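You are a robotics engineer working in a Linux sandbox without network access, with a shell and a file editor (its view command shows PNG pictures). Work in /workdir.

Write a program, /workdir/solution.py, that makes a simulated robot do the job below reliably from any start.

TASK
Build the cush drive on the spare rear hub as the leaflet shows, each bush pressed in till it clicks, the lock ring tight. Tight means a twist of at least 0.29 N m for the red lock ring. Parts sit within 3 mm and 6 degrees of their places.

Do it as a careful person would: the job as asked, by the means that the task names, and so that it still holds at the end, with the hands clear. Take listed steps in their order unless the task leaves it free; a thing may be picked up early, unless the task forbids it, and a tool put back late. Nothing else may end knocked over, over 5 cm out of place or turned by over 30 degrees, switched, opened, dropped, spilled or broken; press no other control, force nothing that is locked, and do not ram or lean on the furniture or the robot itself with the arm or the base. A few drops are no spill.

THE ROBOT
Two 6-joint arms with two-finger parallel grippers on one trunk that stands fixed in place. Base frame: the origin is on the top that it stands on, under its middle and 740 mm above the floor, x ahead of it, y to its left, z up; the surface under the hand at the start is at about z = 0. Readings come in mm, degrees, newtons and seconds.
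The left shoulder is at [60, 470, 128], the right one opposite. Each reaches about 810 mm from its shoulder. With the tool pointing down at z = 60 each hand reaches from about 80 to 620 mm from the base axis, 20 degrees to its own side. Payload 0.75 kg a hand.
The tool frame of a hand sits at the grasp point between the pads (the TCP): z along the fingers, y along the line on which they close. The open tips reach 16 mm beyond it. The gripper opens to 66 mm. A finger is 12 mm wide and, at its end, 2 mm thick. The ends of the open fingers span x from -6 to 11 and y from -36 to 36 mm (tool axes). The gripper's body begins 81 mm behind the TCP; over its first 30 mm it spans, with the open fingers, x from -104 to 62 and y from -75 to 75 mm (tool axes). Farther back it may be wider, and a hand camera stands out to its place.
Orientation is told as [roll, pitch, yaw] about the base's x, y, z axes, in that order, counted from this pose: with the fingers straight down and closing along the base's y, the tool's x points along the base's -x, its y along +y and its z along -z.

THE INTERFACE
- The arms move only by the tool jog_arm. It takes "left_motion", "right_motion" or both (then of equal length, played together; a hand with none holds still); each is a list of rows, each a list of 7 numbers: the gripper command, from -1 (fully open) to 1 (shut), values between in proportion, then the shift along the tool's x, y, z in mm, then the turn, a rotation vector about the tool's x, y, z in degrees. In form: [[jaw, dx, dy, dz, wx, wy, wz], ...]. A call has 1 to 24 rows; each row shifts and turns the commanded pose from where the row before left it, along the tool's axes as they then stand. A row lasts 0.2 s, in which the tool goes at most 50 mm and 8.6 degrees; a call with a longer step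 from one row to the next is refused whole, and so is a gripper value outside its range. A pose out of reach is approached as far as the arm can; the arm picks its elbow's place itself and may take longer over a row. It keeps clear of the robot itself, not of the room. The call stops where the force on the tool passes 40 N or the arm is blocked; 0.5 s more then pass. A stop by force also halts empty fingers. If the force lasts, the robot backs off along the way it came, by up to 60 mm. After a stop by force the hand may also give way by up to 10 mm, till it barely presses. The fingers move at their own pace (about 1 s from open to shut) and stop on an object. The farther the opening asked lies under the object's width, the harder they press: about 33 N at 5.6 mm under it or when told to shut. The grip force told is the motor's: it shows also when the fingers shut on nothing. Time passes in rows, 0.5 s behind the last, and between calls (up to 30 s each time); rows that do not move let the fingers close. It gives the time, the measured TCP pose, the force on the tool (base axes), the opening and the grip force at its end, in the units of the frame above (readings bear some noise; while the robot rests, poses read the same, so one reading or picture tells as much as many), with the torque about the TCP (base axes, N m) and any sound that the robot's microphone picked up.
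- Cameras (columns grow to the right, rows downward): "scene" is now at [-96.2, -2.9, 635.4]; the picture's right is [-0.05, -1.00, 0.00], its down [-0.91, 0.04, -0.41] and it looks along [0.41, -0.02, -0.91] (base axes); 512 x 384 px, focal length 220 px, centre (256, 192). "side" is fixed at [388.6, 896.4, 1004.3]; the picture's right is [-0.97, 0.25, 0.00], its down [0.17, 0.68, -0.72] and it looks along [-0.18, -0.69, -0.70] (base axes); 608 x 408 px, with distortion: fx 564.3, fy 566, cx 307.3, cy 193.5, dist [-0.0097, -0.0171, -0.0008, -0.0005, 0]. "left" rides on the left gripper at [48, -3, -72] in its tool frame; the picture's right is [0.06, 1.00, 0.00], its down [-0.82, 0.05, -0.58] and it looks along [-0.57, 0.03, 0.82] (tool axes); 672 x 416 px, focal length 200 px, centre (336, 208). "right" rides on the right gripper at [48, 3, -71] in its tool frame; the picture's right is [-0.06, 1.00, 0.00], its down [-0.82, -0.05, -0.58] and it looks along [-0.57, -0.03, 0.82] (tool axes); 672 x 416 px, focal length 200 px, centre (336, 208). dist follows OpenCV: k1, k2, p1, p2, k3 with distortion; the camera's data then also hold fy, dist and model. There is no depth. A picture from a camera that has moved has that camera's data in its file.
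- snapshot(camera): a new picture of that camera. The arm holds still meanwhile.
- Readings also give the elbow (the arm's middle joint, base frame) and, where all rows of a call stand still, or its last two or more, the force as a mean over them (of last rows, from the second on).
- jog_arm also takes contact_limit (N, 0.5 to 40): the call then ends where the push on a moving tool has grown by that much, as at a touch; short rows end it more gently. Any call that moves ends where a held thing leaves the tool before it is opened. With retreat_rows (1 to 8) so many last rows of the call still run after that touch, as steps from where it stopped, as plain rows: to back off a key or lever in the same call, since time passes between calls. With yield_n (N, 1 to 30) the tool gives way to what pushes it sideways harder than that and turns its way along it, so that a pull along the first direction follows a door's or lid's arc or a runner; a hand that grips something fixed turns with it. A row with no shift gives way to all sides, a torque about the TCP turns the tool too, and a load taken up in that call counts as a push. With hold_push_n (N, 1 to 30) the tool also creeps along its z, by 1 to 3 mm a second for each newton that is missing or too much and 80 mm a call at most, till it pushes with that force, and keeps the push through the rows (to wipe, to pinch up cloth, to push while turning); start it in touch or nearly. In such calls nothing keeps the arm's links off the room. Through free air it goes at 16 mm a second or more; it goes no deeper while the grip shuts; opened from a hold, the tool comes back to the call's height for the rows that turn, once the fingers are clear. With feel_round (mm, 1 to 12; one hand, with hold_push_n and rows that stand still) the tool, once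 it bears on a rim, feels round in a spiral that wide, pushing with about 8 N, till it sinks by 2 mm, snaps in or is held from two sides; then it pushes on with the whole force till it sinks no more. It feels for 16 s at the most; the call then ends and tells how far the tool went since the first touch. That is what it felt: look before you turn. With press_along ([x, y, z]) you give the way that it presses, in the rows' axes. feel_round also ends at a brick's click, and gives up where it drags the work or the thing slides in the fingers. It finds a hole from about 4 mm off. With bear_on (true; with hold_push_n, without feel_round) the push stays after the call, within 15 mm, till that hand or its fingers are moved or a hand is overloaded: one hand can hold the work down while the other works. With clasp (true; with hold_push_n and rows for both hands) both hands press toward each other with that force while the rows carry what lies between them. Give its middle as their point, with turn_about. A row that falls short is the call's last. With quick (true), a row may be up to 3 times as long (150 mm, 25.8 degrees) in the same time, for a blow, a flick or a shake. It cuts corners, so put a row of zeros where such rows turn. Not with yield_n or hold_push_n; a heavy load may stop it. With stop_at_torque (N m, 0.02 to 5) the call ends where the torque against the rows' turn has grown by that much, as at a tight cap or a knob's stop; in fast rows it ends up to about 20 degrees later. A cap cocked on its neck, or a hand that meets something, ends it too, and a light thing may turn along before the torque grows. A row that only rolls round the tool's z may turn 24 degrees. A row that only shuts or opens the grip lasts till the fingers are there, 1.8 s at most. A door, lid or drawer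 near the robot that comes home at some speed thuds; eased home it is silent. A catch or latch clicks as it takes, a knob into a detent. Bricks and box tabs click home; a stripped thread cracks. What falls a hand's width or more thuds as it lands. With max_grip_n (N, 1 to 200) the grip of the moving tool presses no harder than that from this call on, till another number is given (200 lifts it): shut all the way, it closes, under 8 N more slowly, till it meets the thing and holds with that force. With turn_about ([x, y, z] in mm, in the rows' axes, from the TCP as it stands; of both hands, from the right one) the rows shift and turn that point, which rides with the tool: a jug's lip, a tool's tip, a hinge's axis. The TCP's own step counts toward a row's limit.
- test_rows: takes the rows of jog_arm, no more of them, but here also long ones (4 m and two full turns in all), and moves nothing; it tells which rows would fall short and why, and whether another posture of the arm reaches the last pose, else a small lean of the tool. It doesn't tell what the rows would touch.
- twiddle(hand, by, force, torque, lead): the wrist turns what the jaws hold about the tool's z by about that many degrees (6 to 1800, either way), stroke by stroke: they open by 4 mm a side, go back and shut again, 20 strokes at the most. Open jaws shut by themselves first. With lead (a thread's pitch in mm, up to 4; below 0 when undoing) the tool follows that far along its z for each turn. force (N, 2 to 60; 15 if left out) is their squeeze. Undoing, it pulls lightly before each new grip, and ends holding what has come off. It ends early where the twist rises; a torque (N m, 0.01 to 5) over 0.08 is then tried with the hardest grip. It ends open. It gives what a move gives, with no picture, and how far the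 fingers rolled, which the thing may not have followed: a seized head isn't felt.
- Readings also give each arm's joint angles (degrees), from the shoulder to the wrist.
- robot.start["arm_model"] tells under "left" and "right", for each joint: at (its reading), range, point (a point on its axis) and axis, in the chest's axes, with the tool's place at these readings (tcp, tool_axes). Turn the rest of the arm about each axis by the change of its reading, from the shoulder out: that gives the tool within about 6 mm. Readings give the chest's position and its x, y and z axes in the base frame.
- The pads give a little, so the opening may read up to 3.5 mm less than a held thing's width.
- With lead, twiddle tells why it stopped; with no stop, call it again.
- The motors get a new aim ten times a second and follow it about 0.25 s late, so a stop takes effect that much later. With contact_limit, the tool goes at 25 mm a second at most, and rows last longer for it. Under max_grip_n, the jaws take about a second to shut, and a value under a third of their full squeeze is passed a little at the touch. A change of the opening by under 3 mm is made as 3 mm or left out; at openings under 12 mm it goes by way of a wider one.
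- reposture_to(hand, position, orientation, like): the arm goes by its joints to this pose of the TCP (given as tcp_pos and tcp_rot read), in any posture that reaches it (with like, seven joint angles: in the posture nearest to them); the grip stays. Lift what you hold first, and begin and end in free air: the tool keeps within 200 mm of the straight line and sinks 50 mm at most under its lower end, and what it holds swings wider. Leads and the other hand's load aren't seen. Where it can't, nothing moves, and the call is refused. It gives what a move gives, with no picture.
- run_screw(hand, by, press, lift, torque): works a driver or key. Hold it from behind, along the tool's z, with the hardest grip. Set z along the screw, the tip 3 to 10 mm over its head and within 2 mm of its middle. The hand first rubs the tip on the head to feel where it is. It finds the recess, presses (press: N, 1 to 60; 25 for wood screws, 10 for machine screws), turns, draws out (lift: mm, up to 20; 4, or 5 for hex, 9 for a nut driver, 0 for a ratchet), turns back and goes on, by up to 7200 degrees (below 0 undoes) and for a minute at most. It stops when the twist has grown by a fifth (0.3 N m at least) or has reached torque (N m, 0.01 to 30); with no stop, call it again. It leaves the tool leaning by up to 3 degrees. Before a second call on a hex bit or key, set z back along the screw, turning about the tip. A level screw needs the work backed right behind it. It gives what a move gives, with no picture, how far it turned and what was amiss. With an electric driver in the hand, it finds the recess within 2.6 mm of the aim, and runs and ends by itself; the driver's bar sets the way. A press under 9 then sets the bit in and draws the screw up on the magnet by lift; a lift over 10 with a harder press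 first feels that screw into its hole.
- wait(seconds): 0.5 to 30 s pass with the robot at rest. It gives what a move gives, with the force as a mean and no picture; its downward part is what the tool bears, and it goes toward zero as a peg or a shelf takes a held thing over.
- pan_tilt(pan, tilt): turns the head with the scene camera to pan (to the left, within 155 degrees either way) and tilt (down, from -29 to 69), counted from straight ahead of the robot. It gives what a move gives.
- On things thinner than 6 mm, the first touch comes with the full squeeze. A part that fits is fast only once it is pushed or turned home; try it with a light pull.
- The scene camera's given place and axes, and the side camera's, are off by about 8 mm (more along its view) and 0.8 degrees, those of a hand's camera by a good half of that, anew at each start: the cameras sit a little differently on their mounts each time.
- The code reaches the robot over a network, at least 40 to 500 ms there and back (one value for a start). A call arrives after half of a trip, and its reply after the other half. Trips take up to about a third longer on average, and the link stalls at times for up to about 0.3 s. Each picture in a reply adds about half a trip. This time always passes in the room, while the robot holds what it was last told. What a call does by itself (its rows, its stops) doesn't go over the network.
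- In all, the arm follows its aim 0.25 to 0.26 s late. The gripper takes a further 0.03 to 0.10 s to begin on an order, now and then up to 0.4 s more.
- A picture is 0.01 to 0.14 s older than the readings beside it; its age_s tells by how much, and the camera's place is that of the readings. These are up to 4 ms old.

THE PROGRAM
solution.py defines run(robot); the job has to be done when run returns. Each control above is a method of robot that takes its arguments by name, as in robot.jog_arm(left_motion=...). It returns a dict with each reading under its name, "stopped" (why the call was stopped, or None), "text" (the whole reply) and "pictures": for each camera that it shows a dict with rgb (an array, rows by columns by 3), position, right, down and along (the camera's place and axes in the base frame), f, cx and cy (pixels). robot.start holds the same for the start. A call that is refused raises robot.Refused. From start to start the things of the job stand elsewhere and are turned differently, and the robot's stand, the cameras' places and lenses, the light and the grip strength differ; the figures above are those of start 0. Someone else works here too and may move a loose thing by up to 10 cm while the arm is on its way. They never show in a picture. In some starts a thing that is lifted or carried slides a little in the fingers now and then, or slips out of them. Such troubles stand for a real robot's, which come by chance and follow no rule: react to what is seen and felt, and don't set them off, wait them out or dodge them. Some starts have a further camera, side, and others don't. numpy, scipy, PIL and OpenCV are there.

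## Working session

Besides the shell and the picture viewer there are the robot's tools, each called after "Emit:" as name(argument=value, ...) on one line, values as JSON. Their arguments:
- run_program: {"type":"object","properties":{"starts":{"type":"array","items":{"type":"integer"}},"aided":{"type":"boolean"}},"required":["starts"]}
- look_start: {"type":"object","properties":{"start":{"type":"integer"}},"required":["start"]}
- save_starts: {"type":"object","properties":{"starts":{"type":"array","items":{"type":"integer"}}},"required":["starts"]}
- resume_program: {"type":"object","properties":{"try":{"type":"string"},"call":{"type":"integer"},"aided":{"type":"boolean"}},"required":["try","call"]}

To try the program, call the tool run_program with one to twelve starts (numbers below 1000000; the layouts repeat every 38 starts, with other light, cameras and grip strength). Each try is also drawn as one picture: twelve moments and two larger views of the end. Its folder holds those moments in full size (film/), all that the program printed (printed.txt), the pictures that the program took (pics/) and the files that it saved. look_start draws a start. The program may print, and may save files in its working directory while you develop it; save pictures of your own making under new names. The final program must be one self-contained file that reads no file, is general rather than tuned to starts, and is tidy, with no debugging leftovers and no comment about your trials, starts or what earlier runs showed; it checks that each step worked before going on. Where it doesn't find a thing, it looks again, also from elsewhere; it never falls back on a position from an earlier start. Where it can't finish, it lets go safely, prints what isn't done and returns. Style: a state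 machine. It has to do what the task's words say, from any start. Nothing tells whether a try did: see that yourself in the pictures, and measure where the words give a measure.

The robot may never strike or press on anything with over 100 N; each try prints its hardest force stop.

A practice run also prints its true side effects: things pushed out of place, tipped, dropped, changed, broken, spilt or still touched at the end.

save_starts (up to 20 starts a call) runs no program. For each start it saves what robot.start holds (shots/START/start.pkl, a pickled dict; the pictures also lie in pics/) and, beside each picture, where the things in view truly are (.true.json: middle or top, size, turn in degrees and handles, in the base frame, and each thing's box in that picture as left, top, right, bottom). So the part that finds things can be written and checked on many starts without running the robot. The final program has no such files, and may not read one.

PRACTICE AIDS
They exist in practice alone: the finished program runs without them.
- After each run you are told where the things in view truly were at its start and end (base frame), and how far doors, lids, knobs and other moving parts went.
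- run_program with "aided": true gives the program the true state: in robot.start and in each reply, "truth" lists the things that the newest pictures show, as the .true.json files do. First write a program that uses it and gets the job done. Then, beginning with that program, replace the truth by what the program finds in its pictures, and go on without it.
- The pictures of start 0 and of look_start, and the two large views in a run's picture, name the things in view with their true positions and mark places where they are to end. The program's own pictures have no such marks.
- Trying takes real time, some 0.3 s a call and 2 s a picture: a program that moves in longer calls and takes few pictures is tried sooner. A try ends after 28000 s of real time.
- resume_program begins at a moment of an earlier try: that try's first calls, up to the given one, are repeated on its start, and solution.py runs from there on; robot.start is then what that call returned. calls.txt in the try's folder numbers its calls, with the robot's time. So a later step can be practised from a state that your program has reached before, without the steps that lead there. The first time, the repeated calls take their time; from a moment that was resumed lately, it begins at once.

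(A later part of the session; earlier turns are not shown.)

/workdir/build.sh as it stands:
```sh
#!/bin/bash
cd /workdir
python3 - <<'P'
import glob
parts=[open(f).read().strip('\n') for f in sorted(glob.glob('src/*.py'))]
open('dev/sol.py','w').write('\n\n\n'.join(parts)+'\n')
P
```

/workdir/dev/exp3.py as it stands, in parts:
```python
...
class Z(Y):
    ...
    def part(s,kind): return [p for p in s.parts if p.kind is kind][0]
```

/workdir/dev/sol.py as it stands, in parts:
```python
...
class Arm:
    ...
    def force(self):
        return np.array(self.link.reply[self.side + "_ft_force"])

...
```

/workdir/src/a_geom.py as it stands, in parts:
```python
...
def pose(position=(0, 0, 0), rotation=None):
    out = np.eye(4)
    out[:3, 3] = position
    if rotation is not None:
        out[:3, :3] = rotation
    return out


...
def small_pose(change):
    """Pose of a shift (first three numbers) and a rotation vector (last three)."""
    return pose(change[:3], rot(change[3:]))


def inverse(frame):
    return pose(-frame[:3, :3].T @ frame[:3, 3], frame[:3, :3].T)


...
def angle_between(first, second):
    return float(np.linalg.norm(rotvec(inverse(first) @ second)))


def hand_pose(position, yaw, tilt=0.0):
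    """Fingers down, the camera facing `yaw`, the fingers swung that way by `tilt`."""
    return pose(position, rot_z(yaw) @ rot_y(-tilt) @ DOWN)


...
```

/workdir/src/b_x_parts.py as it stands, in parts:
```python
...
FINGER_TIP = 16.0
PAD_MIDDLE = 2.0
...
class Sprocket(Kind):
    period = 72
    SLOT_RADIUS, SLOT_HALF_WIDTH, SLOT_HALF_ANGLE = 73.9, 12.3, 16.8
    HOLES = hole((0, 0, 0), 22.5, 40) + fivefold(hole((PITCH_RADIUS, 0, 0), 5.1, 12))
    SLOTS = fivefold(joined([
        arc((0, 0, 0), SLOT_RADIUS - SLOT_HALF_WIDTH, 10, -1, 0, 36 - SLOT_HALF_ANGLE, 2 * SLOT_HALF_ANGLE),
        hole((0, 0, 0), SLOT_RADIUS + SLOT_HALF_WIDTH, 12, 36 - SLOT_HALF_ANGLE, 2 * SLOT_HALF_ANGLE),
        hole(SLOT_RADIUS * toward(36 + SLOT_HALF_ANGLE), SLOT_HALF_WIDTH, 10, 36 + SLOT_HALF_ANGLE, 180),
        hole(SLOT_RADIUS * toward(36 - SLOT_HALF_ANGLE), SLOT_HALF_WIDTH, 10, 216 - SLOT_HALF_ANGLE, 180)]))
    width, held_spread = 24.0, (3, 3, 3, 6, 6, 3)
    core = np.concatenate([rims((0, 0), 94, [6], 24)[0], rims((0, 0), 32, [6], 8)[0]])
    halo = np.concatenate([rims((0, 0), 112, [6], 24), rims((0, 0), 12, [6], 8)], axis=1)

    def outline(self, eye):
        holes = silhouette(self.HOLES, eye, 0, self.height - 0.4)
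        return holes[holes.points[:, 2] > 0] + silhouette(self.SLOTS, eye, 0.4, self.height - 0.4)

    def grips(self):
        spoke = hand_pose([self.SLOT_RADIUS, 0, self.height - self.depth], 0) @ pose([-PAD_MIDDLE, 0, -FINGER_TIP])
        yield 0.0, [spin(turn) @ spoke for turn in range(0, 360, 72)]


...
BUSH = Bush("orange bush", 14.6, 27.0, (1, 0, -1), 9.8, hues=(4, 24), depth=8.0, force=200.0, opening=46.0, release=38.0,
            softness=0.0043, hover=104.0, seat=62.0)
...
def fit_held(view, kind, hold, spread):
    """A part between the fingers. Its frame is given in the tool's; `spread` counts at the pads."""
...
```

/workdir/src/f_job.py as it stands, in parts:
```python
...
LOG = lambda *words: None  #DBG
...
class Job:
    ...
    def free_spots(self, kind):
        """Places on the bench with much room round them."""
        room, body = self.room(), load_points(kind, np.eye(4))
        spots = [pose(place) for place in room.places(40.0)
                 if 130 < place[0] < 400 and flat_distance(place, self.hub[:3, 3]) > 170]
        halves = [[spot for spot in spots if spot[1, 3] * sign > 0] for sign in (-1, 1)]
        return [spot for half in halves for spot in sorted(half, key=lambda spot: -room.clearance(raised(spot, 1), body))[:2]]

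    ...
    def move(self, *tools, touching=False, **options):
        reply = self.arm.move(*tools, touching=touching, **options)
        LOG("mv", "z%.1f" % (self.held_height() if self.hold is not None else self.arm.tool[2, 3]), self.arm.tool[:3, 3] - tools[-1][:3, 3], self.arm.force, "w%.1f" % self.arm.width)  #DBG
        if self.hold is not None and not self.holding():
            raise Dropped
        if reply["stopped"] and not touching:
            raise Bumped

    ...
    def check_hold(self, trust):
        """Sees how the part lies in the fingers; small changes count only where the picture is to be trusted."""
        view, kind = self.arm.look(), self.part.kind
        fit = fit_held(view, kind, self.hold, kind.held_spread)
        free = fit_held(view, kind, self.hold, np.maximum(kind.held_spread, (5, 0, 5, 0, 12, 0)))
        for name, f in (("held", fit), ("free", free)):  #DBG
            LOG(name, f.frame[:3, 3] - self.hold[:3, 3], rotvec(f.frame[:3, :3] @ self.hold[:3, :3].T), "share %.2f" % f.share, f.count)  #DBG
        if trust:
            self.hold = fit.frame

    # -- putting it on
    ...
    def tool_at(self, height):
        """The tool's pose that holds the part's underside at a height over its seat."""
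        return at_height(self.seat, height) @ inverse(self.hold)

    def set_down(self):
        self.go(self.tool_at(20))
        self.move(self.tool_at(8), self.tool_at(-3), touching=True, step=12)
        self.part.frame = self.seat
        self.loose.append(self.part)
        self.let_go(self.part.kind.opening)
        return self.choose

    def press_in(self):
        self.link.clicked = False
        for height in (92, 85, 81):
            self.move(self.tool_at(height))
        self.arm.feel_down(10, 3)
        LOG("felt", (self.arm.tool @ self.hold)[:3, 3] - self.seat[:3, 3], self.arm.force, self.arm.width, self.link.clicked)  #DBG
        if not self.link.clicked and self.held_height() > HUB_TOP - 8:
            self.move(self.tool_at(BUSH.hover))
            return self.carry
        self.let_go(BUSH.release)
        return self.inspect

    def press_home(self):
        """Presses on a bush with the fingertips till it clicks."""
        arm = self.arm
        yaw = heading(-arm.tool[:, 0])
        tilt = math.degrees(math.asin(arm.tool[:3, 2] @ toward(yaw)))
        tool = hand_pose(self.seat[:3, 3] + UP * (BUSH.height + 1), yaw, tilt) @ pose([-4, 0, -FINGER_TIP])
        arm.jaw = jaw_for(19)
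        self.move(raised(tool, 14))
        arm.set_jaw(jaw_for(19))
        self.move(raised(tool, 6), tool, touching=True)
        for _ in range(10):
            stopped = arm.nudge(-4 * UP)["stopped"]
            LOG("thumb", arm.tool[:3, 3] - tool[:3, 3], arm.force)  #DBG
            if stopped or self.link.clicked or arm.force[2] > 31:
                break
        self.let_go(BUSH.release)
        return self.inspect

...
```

```bash
cd /workdir && export OMP_NUM_THREADS=1 && python3 - <<'E'
p='src/b_x_parts.py';s=open(p).read()
s=s.replace("width, held_spread = 24.0,","width, held_spread = 29.0,")
s+='''

def find_held(view, kind, hold):
    """A held part that may have slid or swung between the pads."""
    pads, spread = pose([PAD_MIDDLE, 0, FINGER_TIP - 4]), np.maximum(kind.held_spread, (4, 0, 3, 0, 8, 0))
    guesses = [pads @ small_pose([0, 0, slide, 0, swing, 0]) @ inverse(pads) @ hold
               for slide in (0, 4) for swing in (0, -10, 10, -20, 20, -30, 30)]
    return max((fit_held(view, kind, guess, spread) for guess in guesses), key=lambda fit: fit.count)
'''
open(p,'w').write(s)
p='src/f_job.py';s=open(p).read()
s=s.replace("free = fit_held(view, kind, self.hold, np.maximum(kind.held_spread, (5, 0, 5, 0, 12, 0)))","free = find_held(view, kind, self.hold)")
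s=s.replace('''        if trust:
            self.hold = fit.frame
''','''        if free.count > 1.2 * fit.count + 3 and not alike(free.frame, fit.frame, 2, 4):
            self.hold = free.frame
            LOG("SLID")  #DBG
        elif trust or not alike(fit.frame, self.hold, 1, 2.5):
            self.hold = fit.frame
''')
s=s.replace('''            self.move(self.tool_at(BUSH.hover))
            return self.carry
''','''            self.move(self.tool_at(BUSH.hover + 10))
            return self.take_back
''')
s=s.replace('''    def set_down(self):
''','''    def take_back(self):
        """Takes a part that will not go on back to the bench, to grip it anew."""
        self.check_hold(trust=False)
        self.aside, self.seats = True, self.free_spots(self.part.kind)
        return self.carry

    def set_down(self):
''')
s=s.replace("arm.force[2] > 31","arm.force[2] > 34")
open(p,'w').write(s)
p='src/a_geom.py';s=open(p).read()
s=s.replace('''def hand_pose(''','''def alike(first, second, distance, angle):
    return np.linalg.norm(first[:3, 3] - second[:3, 3]) < distance and angle_between(first, second) < angle


def hand_pose(''')
open(p,'w').write(s)
E
./build.sh
```

```text
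(no output)
```

Emit:
run_program(starts=[2,4,6,8,10,11,12,13,14,15], aided=true)

```text
start 2: the program ran to its end; ended at 578 s after 411 calls; force stops 0; side effects: none; picture: runs/028_start2/film.png
truly, at the start (base frame, mm): blue inner spacer middle [80.0, 73.0, 6.0], turned 12.0 degrees; five-pin drive flange middle [399.0, 189.0, 24.0], turned 153.0 degrees; quick-change sprocket middle [340.0, -277.0, 23.0], turned -90.0 degrees; black axle collar middle [185.0, -137.0, 10.0], turned 124.0 degrees; orange cush bush middle [254.0, 302.0, 14.0], turned 14.0 degrees; orange cush bush middle [205.0, 205.0, 14.0], turned 179.0 degrees; orange cush bush middle [366.0, 324.0, 14.0], turned 58.0 degrees; orange cush bush middle [114.0, 8.0, 14.0], turned 60.0 degrees; orange cush bush middle [488.0, 50.0, 14.0], turned 106.0 degrees; red lock ring middle [474.0, -58.0, 7.0], turned 145.0 degrees; steel drip pan middle [473.0, -494.0, 10.0], turned -91.0 degrees; awning hub grease tin middle [528.0, -501.0, 34.0], turned -91.0 degrees; black sprocket rest middle [340.0, -277.0, 10.0], turned -100.0 degrees; awning contact spray can middle [648.0, -498.0, 107.0], turned -91.0 degrees; cush drive leaflet middle [643.0, 19.0, 133.0], turned -89.0 degrees; steel drip pan middle [494.0, 465.0, 10.0], turned -91.0 degrees
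truly, at the end (base frame, mm): blue inner spacer middle [288.0, -10.0, 84.0], turned -10.0 degrees; five-pin drive flange middle [285.0, -13.0, 97.0], turned 124.0 degrees; quick-change sprocket middle [289.0, -11.0, 101.0], turned 124.0 degrees; black axle collar middle [289.0, -10.0, 130.0], turned 124.0 degrees; orange cush bush middle [304.0, 33.0, 76.0], turned -26.0 degrees; orange cush bush middle [251.0, -37.0, 76.0], turned -96.0 degrees; orange cush bush middle [252.0, 17.0, 76.0], turned 36.0 degrees; orange cush bush middle [302.0, -54.0, 76.0], turned 110.0 degrees; orange cush bush middle [334.0, -11.0, 76.0], turned 135.0 degrees; red lock ring middle [288.0, -10.0, 111.0], turned -162.0 degrees; black sprocket rest middle [340.0, -277.0, 10.0], turned -100.0 degrees; steel drip pan middle [473.0, -494.0, 10.0], turned -91.0 degrees; steel drip pan middle [494.0, 465.0, 10.0], turned -91.0 degrees; awning hub grease tin middle [528.0, -501.0, 34.0], turned -91.0 degrees; awning contact spray can middle [648.0, -498.0, 107.0], turned -91.0 degrees; awning chain lube can middle [669.0, 462.0, 107.0], turned -91.0 degrees
The cush drive is built.

start 4: the program ran to its end; ended at 732 s after 539 calls; force stops 0; side effects: none; picture: runs/028_start4/film.png
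truly, at the start (base frame, mm): blue inner spacer middle [257.0, 91.0, 6.0], turned -133.0 degrees; five-pin drive flange middle [374.0, 260.0, 24.0], turned -66.0 degrees; quick-change sprocket middle [343.0, -285.0, 23.0], turned -87.0 degrees; black axle collar middle [160.0, 88.0, 10.0], turned -9.0 degrees; orange cush bush middle [212.0, 243.0, 14.0], turned -78.0 degrees; orange cush bush middle [-2.0, 215.0, 14.0], turned -36.0 degrees; orange cush bush middle [401.0, 71.0, 14.0], turned -156.0 degrees; orange cush bush middle [425.0, -2.0, 14.0], turned 117.0 degrees; orange cush bush middle [130.0, -83.0, 14.0], turned -100.0 degrees; red lock ring middle [92.0, -314.0, 7.0], turned -175.0 degrees; black sprocket rest middle [343.0, -285.0, 10.0], turned -97.0 degrees; cush drive leaflet middle [623.0, -100.0, 133.0], turned -89.0 degrees
truly, at the end (base frame, mm): blue inner spacer middle [273.0, -59.0, 84.0], turned -137.0 degrees; five-pin drive flange middle [277.0, -59.0, 97.0], turned -85.0 degrees; quick-change sprocket middle [272.0, -59.0, 101.0], turned -85.0 degrees; black axle collar middle [273.0, -59.0, 130.0], turned -6.0 degrees; orange cush bush middle [233.0, -36.0, 76.0], turned -113.0 degrees; orange cush bush middle [282.0, -14.0, 76.0], turned -115.0 degrees; orange cush bush middle [290.0, -101.0, 76.0], turned -137.0 degrees; orange cush bush middle [318.0, -55.0, 76.0], turned -120.0 degrees; orange cush bush middle [238.0, -90.0, 76.0], turned -146.0 degrees; red lock ring middle [272.0, -59.0, 111.0], turned 168.0 degrees; black sprocket rest middle [343.0, -285.0, 10.0], turned -96.0 degrees; steel drip pan middle [422.0, 437.0, 10.0], turned -85.0 degrees; awning chain lube can middle [596.0, 453.0, 107.0], turned -85.0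 degrees; steel drip pan middle [511.0, -519.0, 10.0], turned -85.0 degrees; awning hub grease tin middle [566.0, -519.0, 34.0], turned -85.0 degrees; awning contact spray can middle [685.0, -503.0, 107.0], turned -85.0 degrees
The cush drive is built.

start 6: the program ran to its end; ended at 693 s after 464 calls; force stops 0; side effects: none; picture: runs/028_start6/film.png
truly, at the start (base frame, mm): blue inner spacer middle [349.0, 167.0, 6.0], turned 65.0 degrees; five-pin drive flange middle [142.0, 319.0, 24.0], turned -14.0 degrees; quick-change sprocket middle [389.0, -254.0, 23.0], turned -88.0 degrees; black axle collar middle [222.0, -261.0, 10.0], turned 10.0 degrees; orange cush bush middle [160.0, -137.0, 14.0], turned 53.0 degrees; orange cush bush middle [277.0, 216.0, 14.0], turned -34.0 degrees; orange cush bush middle [107.0, -40.0, 14.0], turned 93.0 degrees; orange cush bush middle [97.0, 40.0, 14.0], turned -17.0 degrees; orange cush bush middle [413.0, 212.0, 14.0], turned 107.0 degrees; red lock ring middle [228.0, -152.0, 7.0], turned 88.0 degrees; black sprocket rest middle [389.0, -254.0, 10.0], turned -98.0 degrees; cush drive leaflet middle [608.0, 52.0, 133.0], turned -89.0 degrees
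truly, at the end (base frame, mm): blue inner spacer middle [285.0, 7.0, 84.0], turned 37.0 degrees; five-pin drive flange middle [287.0, 3.0, 97.0], turned -162.0 degrees; quick-change sprocket middle [286.0, 7.0, 101.0], turned -163.0 degrees; black axle collar middle [286.0, 7.0, 130.0], turned 145.0 degrees; orange cush bush middle [249.0, -20.0, 76.0], turned 29.0 degrees; orange cush bush middle [248.0, 34.0, 76.0], turned -27.0 degrees; orange cush bush middle [300.0, -36.0, 76.0], turned 162.0 degrees; orange cush bush middle [332.0, 8.0, 76.0], turned -170.0 degrees; orange cush bush middle [299.0, 51.0, 76.0], turned 61.0 degrees; red lock ring middle [286.0, 8.0, 111.0], turned 82.0 degrees; black sprocket rest middle [389.0, -254.0, 10.0], turned -98.0 degrees; steel drip pan middle [477.0, 489.0, 10.0], turned -90.0 degrees; steel drip pan middle [484.0, -471.0, 10.0], turned -90.0 degrees; awning hub grease tin middle [539.0, -476.0, 34.0], turned -90.0 degrees; awning chain lube can middle [652.0, 490.0, 107.0], turned -90.0 degrees; awning contact spray can middle [659.0, -470.0, 107.0], turned -90.0 degrees
The cush drive is built.

start 8: the program ran to its end; ended at 605 s after 465 calls; force stops 0; side effects: none; picture: runs/028_start8/film.png
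truly, at the start (base frame, mm): blue inner spacer middle [291.0, 382.0, 6.0], turned -13.0 degrees; five-pin drive flange middle [274.0, 239.0, 24.0], turned 165.0 degrees; quick-change sprocket middle [362.0, -155.0, 23.0], turned -93.0 degrees; black axle collar middle [416.0, -3.0, 10.0], turned -31.0 degrees; orange cush bush middle [462.0, 79.0, 14.0], turned -177.0 degrees; orange cush bush middle [94.0, 342.0, 14.0], turned -174.0 degrees; orange cush bush middle [116.0, 171.0, 14.0], turned 116.0 degrees; orange cush bush middle [432.0, 200.0, 14.0], turned -158.0 degrees; orange cush bush middle [388.0, 63.0, 14.0], turned -59.0 degrees; red lock ring middle [76.0, -280.0, 7.0], turned 38.0 degrees; awning hub grease tin middle [489.0, -431.0, 34.0], turned -94.0 degrees; steel drip pan middle [435.0, -423.0, 10.0], turned -94.0 degrees; awning contact spray can middle [609.0, -434.0, 107.0], turned -94.0 degrees; steel drip pan middle [496.0, 535.0, 10.0], turned -94.0 degrees; awning chain lube can middle [670.0, 524.0, 107.0], turned -94.0 degrees; cush drive leaflet middle [619.0, 31.0, 133.0], turned -94.0 degrees
truly, at the end (base frame, mm): blue inner spacer middle [270.0, 68.0, 84.0], turned -60.0 degrees; five-pin drive flange middle [267.0, 66.0, 97.0], turned 122.0 degrees; quick-change sprocket middle [271.0, 68.0, 101.0], turned 121.0 degrees; black axle collar middle [270.0, 68.0, 130.0], turned -41.0 degrees; orange cush bush middle [232.0, 44.0, 76.0], turned -50.0 degrees; orange cush bush middle [282.0, 24.0, 76.0], turned 22.0 degrees; orange cush bush middle [288.0, 111.0, 76.0], turned 81.0 degrees; orange cush bush middle [235.0, 98.0, 76.0], turned -167.0 degrees; orange cush bush middle [316.0, 66.0, 76.0], turned -11.0 degrees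; red lock ring middle [271.0, 68.0, 111.0], turned -177.0 degrees; steel drip pan middle [435.0, -423.0, 10.0], turned -94.0 degrees; awning hub grease tin middle [489.0, -431.0, 34.0], turned -94.0 degrees; steel drip pan middle [496.0, 535.0, 10.0], turned -94.0 degrees; awning contact spray can middle [609.0, -434.0, 107.0], turned -94.0 degrees; black sprocket rest middle [362.0, -155.0, 10.0], turned -103.0 degrees; awning chain lube can middle [670.0, 524.0, 107.0], turned -94.0 degrees
The cush drive is built.

start 10: the program ran to its end; ended at 630 s after 470 calls; force stops 0; side effects: none; picture: runs/028_start10/film.png
truly, at the start (base frame, mm): blue inner spacer middle [91.0, 39.0, 6.0], turned -23.0 degrees; five-pin drive flange middle [423.0, 122.0, 24.0], turned 178.0 degrees; quick-change sprocket middle [345.0, -233.0, 23.0], turned -93.0 degrees; black axle collar middle [312.0, -400.0, 10.0], turned -117.0 degrees; orange cush bush middle [391.0, -51.0, 14.0], turned -130.0 degrees; orange cush bush middle [399.0, 255.0, 14.0], turned 42.0 degrees; orange cush bush middle [243.0, 223.0, 14.0], turned -8.0 degrees; orange cush bush middle [337.0, 258.0, 14.0], turned 66.0 degrees; orange cush bush middle [138.0, 270.0, 14.0], turned 117.0 degrees; red lock ring middle [110.0, -37.0, 7.0], turned -65.0 degrees; black sprocket rest middle [345.0, -233.0, 10.0], turned -103.0 degrees; cush drive leaflet middle [605.0, -110.0, 133.0], turned -89.0 degrees
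truly, at the end (base frame, mm): blue inner spacer middle [260.0, -53.0, 84.0], turned 10.0 degrees; five-pin drive flange middle [256.0, -56.0, 97.0], turned 126.0 degrees; quick-change sprocket middle [260.0, -54.0, 101.0], turned -18.0 degrees; black axle collar middle [259.0, -53.0, 130.0], turned -70.0 degrees; orange cush bush middle [306.0, -53.0, 76.0], turned -15.0 degrees; orange cush bush middle [223.0, -81.0, 76.0], turned 43.0 degrees; orange cush bush middle [274.0, -97.0, 76.0], turned -139.0 degrees; orange cush bush middle [274.0, -9.0, 76.0], turned 15.0 degrees; orange cush bush middle [222.0, -26.0, 76.0], turned 151.0 degrees; red lock ring middle [260.0, -53.0, 111.0], turned -27.0 degrees; steel drip pan middle [452.0, 428.0, 10.0], turned -90.0 degrees; black sprocket rest middle [345.0, -233.0, 10.0], turned -103.0 degrees; steel drip pan middle [458.0, -532.0, 10.0], turned -90.0 degrees; awning hub grease tin middle [513.0, -537.0, 34.0], turned -90.0 degrees; awning chain lube can middle [627.0, 429.0, 107.0], turned -90.0 degrees; awning contact spray can middle [633.0, -531.0, 107.0], turned -90.0 degrees
The cush drive is built.

start 11: the program ran to its end; ended at 602 s after 480 calls; force stops 0; side effects: none; picture: runs/028_start11/film.png
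truly, at the start (base frame, mm): blue inner spacer middle [407.0, 99.0, 6.0], turned -73.0 degrees; five-pin drive flange middle [408.0, 247.0, 24.0], turned 1.0 degrees; quick-change sprocket middle [364.0, -235.0, 23.0], turned -96.0 degrees; black axle collar middle [81.0, -76.0, 10.0], turned 134.0 degrees; orange cush bush middle [126.0, 38.0, 14.0], turned -163.0 degrees; orange cush bush middle [464.0, 145.0, 14.0], turned 71.0 degrees; orange cush bush middle [124.0, 128.0, 14.0], turned 139.0 degrees; orange cush bush middle [-31.0, 172.0, 14.0], turned 126.0 degrees; orange cush bush middle [466.0, -28.0, 14.0], turned 130.0 degrees; red lock ring middle [174.0, -192.0, 7.0], turned -127.0 degrees; black sprocket rest middle [364.0, -235.0, 10.0], turned -106.0 degrees; cush drive leaflet middle [610.0, 42.0, 133.0], turned -91.0 degrees
truly, at the end (base frame, mm): blue inner spacer middle [258.0, 32.0, 84.0], turned -68.0 degrees; five-pin drive flange middle [259.0, 37.0, 97.0], turned -19.0 degrees; quick-change sprocket middle [257.0, 33.0, 101.0], turned 125.0 degrees; black axle collar middle [258.0, 32.0, 130.0], turned 164.0 degrees; orange cush bush middle [272.0, -11.0, 76.0], turned 145.0 degrees; orange cush bush middle [272.0, 76.0, 76.0], turned 127.0 degrees; orange cush bush middle [220.0, 6.0, 76.0], turned 123.0 degrees; orange cush bush middle [221.0, 60.0, 76.0], turned 172.0 degrees; red lock ring middle [258.0, 33.0, 111.0], turned -137.0 degrees; steel drip pan middle [450.0, -448.0, 10.0], turned -90.0 degrees; awning hub grease tin middle [505.0, -454.0, 34.0], turned -90.0 degrees; steel drip pan middle [456.0, 511.0, 10.0], turned -90.0 degrees; black sprocket rest middle [364.0, -235.0, 10.0], turned -106.0 degrees; awning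 contact spray can middle [625.0, -449.0, 107.0], turned -90.0 degrees; awning chain lube can middle [631.0, 511.0, 107.0], turned -90.0 degrees
The cush drive is built.

start 12: the program ran to its end; ended at 554 s after 434 calls; force stops 0; side effects: none; picture: runs/028_start12/film.png
truly, at the start (base frame, mm): blue inner spacer middle [213.0, 242.0, 6.0], turned -18.0 degrees; five-pin drive flange middle [342.0, 247.0, 24.0], turned 135.0 degrees; quick-change sprocket middle [359.0, -166.0, 23.0], turned -83.0 degrees; black axle collar middle [46.0, -251.0, 10.0], turned 147.0 degrees; orange cush bush middle [401.0, 106.0, 14.0], turned 95.0 degrees; orange cush bush middle [188.0, -102.0, 14.0], turned 54.0 degrees; orange cush bush middle [274.0, 130.0, 14.0], turned -49.0 degrees; orange cush bush middle [146.0, 95.0, 14.0], turned 133.0 degrees; orange cush bush middle [136.0, 28.0, 14.0], turned 113.0 degrees; red lock ring middle [241.0, -340.0, 7.0], turned 58.0 degrees; black sprocket rest middle [359.0, -166.0, 10.0], turned -93.0 degrees; cush drive leaflet middle [625.0, 50.0, 133.0], turned -97.0 degrees
truly, at the end (base frame, mm): blue inner spacer middle [280.0, 5.0, 84.0], turned 70.0 degrees; five-pin drive flange middle [285.0, 5.0, 97.0], turned -93.0 degrees; quick-change sprocket middle [280.0, 5.0, 101.0], turned -93.0 degrees; black axle collar middle [46.0, -251.0, 10.0], turned 147.0 degrees; orange cush bush middle [296.0, 48.0, 76.0], turned 11.0 degrees; orange cush bush middle [242.0, -21.0, 76.0], turned 26.0 degrees; orange cush bush middle [244.0, 33.0, 76.0], turned -175.0 degrees; orange cush bush middle [326.0, 4.0, 76.0], turned 52.0 degrees; orange cush bush middle [293.0, -39.0, 76.0],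 turned 126.0 degrees; red lock ring middle [280.0, 5.0, 111.0], turned 64.0 degrees; black sprocket rest middle [359.0, -166.0, 10.0], turned -93.0 degrees; steel drip pan middle [492.0, 478.0, 10.0], turned -92.0 degrees; awning chain lube can middle [667.0, 472.0, 107.0], turned -92.0 degrees
Stopped: the step 'choose' keeps failing. Not done: black collar.

start 13: the program ran to its end; ended at 659 s after 469 calls; force stops 0; side effects: none; picture: runs/028_start13/film.png
truly, at the start (base frame, mm): blue inner spacer middle [166.0, 330.0, 6.0], turned 36.0 degrees; five-pin drive flange middle [379.0, 214.0, 24.0], turned 24.0 degrees; quick-change sprocket middle [333.0, -177.0, 23.0], turned -91.0 degrees; black axle collar middle [152.0, -80.0, 10.0], turned -129.0 degrees; orange cush bush middle [409.0, 330.0, 14.0], turned 12.0 degrees; orange cush bush middle [147.0, 16.0, 14.0], turned 177.0 degrees; orange cush bush middle [154.0, 199.0, 14.0], turned 157.0 degrees; orange cush bush middle [238.0, 200.0, 14.0], turned 70.0 degrees; orange cush bush middle [414.0, 77.0, 14.0], turned 135.0 degrees; red lock ring middle [301.0, -303.0, 7.0], turned 12.0 degrees; steel drip pan middle [447.0, 509.0, 10.0], turned -87.0 degrees; steel drip pan middle [492.0, -449.0, 10.0], turned -87.0 degrees; awning hub grease tin middle [547.0, -452.0, 34.0], turned -87.0 degrees; awning chain lube can middle [622.0, 518.0, 107.0], turned -87.0 degrees; awning contact spray can middle [667.0, -441.0, 107.0], turned -87.0 degrees; black sprocket rest middle [333.0, -177.0, 10.0], turned -101.0 degrees
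truly, at the end (base frame, mm): blue inner spacer middle [275.0, 21.0, 84.0], turned 41.0 degrees; five-pin drive flange middle [276.0, 25.0, 97.0], turned -16.0 degrees; quick-change sprocket middle [275.0, 21.0, 101.0], turned -160.0 degrees; black axle collar middle [275.0, 21.0, 130.0], turned -127.0 degrees; orange cush bush middle [236.0, 46.0, 76.0], turned -6.0 degrees; orange cush bush middle [291.0, -22.0, 76.0], turned -101.0 degrees; orange cush bush middle [239.0, -8.0, 76.0], turned -103.0 degrees; orange cush bush middle [287.0, 65.0, 76.0], turned -79.0 degrees; orange cush bush middle [321.0, 23.0, 76.0], turned -86.0 degrees; red lock ring middle [275.0, 21.0, 111.0], turned 38.0 degrees; steel drip pan middle [447.0, 509.0, 10.0], turned -87.0 degrees; steel drip pan middle [492.0, -449.0, 10.0], turned -87.0 degrees; awning hub grease tin middle [547.0, -452.0, 34.0], turned -87.0 degrees; black sprocket rest middle [333.0, -177.0, 10.0], turned -101.0 degrees; awning chain lube can middle [622.0, 518.0, 107.0], turned -87.0 degrees; awning contact spray can middle [667.0, -441.0, 107.0], turned -87.0 degrees
The cush drive is built.

start 14: the program ran to its end; ended at 740 s after 483 calls; force stops 0; side effects: none; picture: runs/028_start14/film.png
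truly, at the start (base frame, mm): blue inner spacer middle [108.0, -41.0, 6.0], turned 60.0 degrees; five-pin drive flange middle [347.0, 159.0, 24.0], turned -166.0 degrees; quick-change sprocket middle [318.0, -316.0, 23.0], turned -68.0 degrees; black axle collar middle [16.0, -279.0, 10.0], turned -112.0 degrees; orange cush bush middle [131.0, -154.0, 14.0], turned 98.0 degrees; orange cush bush middle [419.0, -56.0, 14.0], turned -7.0 degrees; orange cush bush middle [187.0, 98.0, 14.0], turned -61.0 degrees; orange cush bush middle [186.0, 218.0, 14.0], turned -128.0 degrees; orange cush bush middle [396.0, 3.0, 14.0], turned 157.0 degrees; red lock ring middle [188.0, -325.0, 7.0], turned -174.0 degrees; awning chain lube can middle [599.0, 426.0, 107.0], turned -88.0 degrees; steel drip pan middle [424.0, 422.0, 10.0], turned -88.0 degrees; black sprocket rest middle [318.0, -316.0, 10.0], turned -78.0 degrees; cush drive leaflet middle [591.0, -55.0, 133.0], turned -86.0 degrees
truly, at the end (base frame, mm): blue inner spacer middle [242.0, -64.0, 84.0], turned 92.0 degrees; five-pin drive flange middle [244.0, -68.0, 97.0], turned -161.0 degrees; quick-change sprocket middle [243.0, -64.0, 101.0], turned -17.0 degrees; black axle collar middle [16.0, -279.0, 10.0], turned -112.0 degrees; orange cush bush middle [206.0, -92.0, 76.0], turned 152.0 degrees; orange cush bush middle [258.0, -107.0, 76.0], turned 27.0 degrees; orange cush bush middle [204.0, -38.0, 76.0], turned -117.0 degrees; orange cush bush middle [255.0, -20.0, 76.0], turned -174.0 degrees; orange cush bush middle [288.0, -63.0, 76.0], turned -90.0 degrees; red lock ring middle [242.0, -64.0, 111.0], turned -167.0 degrees; steel drip pan middle [424.0, 422.0, 10.0], turned -88.0 degrees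; black sprocket rest middle [318.0, -316.0, 10.0], turned -78.0 degrees; awning chain lube can middle [599.0, 426.0, 107.0], turned -88.0 degrees
Stopped: the step 'choose' keeps failing. Not done: black collar.

start 15: the program ran to its end; ended at 565 s after 429 calls; force stops 0; side effects: none; picture: runs/028_start15/film.png
truly, at the start (base frame, mm): blue inner spacer middle [103.0, 281.0, 6.0], turned -14.0 degrees; five-pin drive flange middle [355.0, 186.0, 24.0], turned -62.0 degrees; quick-change sprocket middle [353.0, -194.0, 23.0], turned -90.0 degrees; black axle collar middle [87.0, -106.0, 10.0], turned 63.0 degrees; orange cush bush middle [184.0, 221.0, 14.0], turned 54.0 degrees; orange cush bush middle [96.0, 78.0, 14.0], turned -154.0 degrees; orange cush bush middle [14.0, 280.0, 14.0], turned -141.0 degrees; orange cush bush middle [390.0, 31.0, 14.0], turned -17.0 degrees; orange cush bush middle [245.0, 350.0, 14.0], turned -143.0 degrees; red lock ring middle [79.0, -261.0, 7.0], turned -25.0 degrees; steel drip pan middle [457.0, -434.0, 10.0], turned -89.0 degrees; awning hub grease tin middle [512.0, -438.0, 34.0], turned -89.0 degrees; steel drip pan middle [433.0, 526.0, 10.0], turned -89.0 degrees; awning contact spray can middle [632.0, -430.0, 107.0], turned -89.0 degrees; awning chain lube can middle [608.0, 530.0, 107.0], turned -89.0 degrees; black sprocket rest middle [353.0, -194.0, 10.0], turned -100.0 degrees
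truly, at the end (base frame, mm): blue inner spacer middle [250.0, 41.0, 84.0], turned 7.0 degrees; five-pin drive flange middle [255.0, 41.0, 97.0], turned -89.0 degrees; quick-change sprocket middle [251.0, 41.0, 101.0], turned 127.0 degrees; black axle collar middle [250.0, 41.0, 130.0], turned 85.0 degrees; orange cush bush middle [214.0, 13.0, 76.0], turned 136.0 degrees; orange cush bush middle [266.0, -2.0, 76.0], turned -16.0 degrees; orange cush bush middle [263.0, 85.0, 76.0], turned -127.0 degrees; orange cush bush middle [296.0, 42.0, 76.0], turned -143.0 degrees; orange cush bush middle [212.0, 67.0, 76.0], turned -147.0 degrees; red lock ring middle [250.0, 41.0, 111.0], turned -48.0 degrees; steel drip pan middle [433.0, 526.0, 10.0], turned -89.0 degrees; steel drip pan middle [457.0, -434.0, 10.0], turned -89.0 degrees; awning hub grease tin middle [512.0, -438.0, 34.0], turned -89.0 degrees; black sprocket rest middle [353.0, -194.0, 10.0], turned -100.0 degrees; awning chain lube can middle [608.0, 530.0, 107.0], turned -89.0 degrees; awning contact spray can middle [632.0, -430.0, 107.0], turned -89.0 degrees
The cush drive is built.
```

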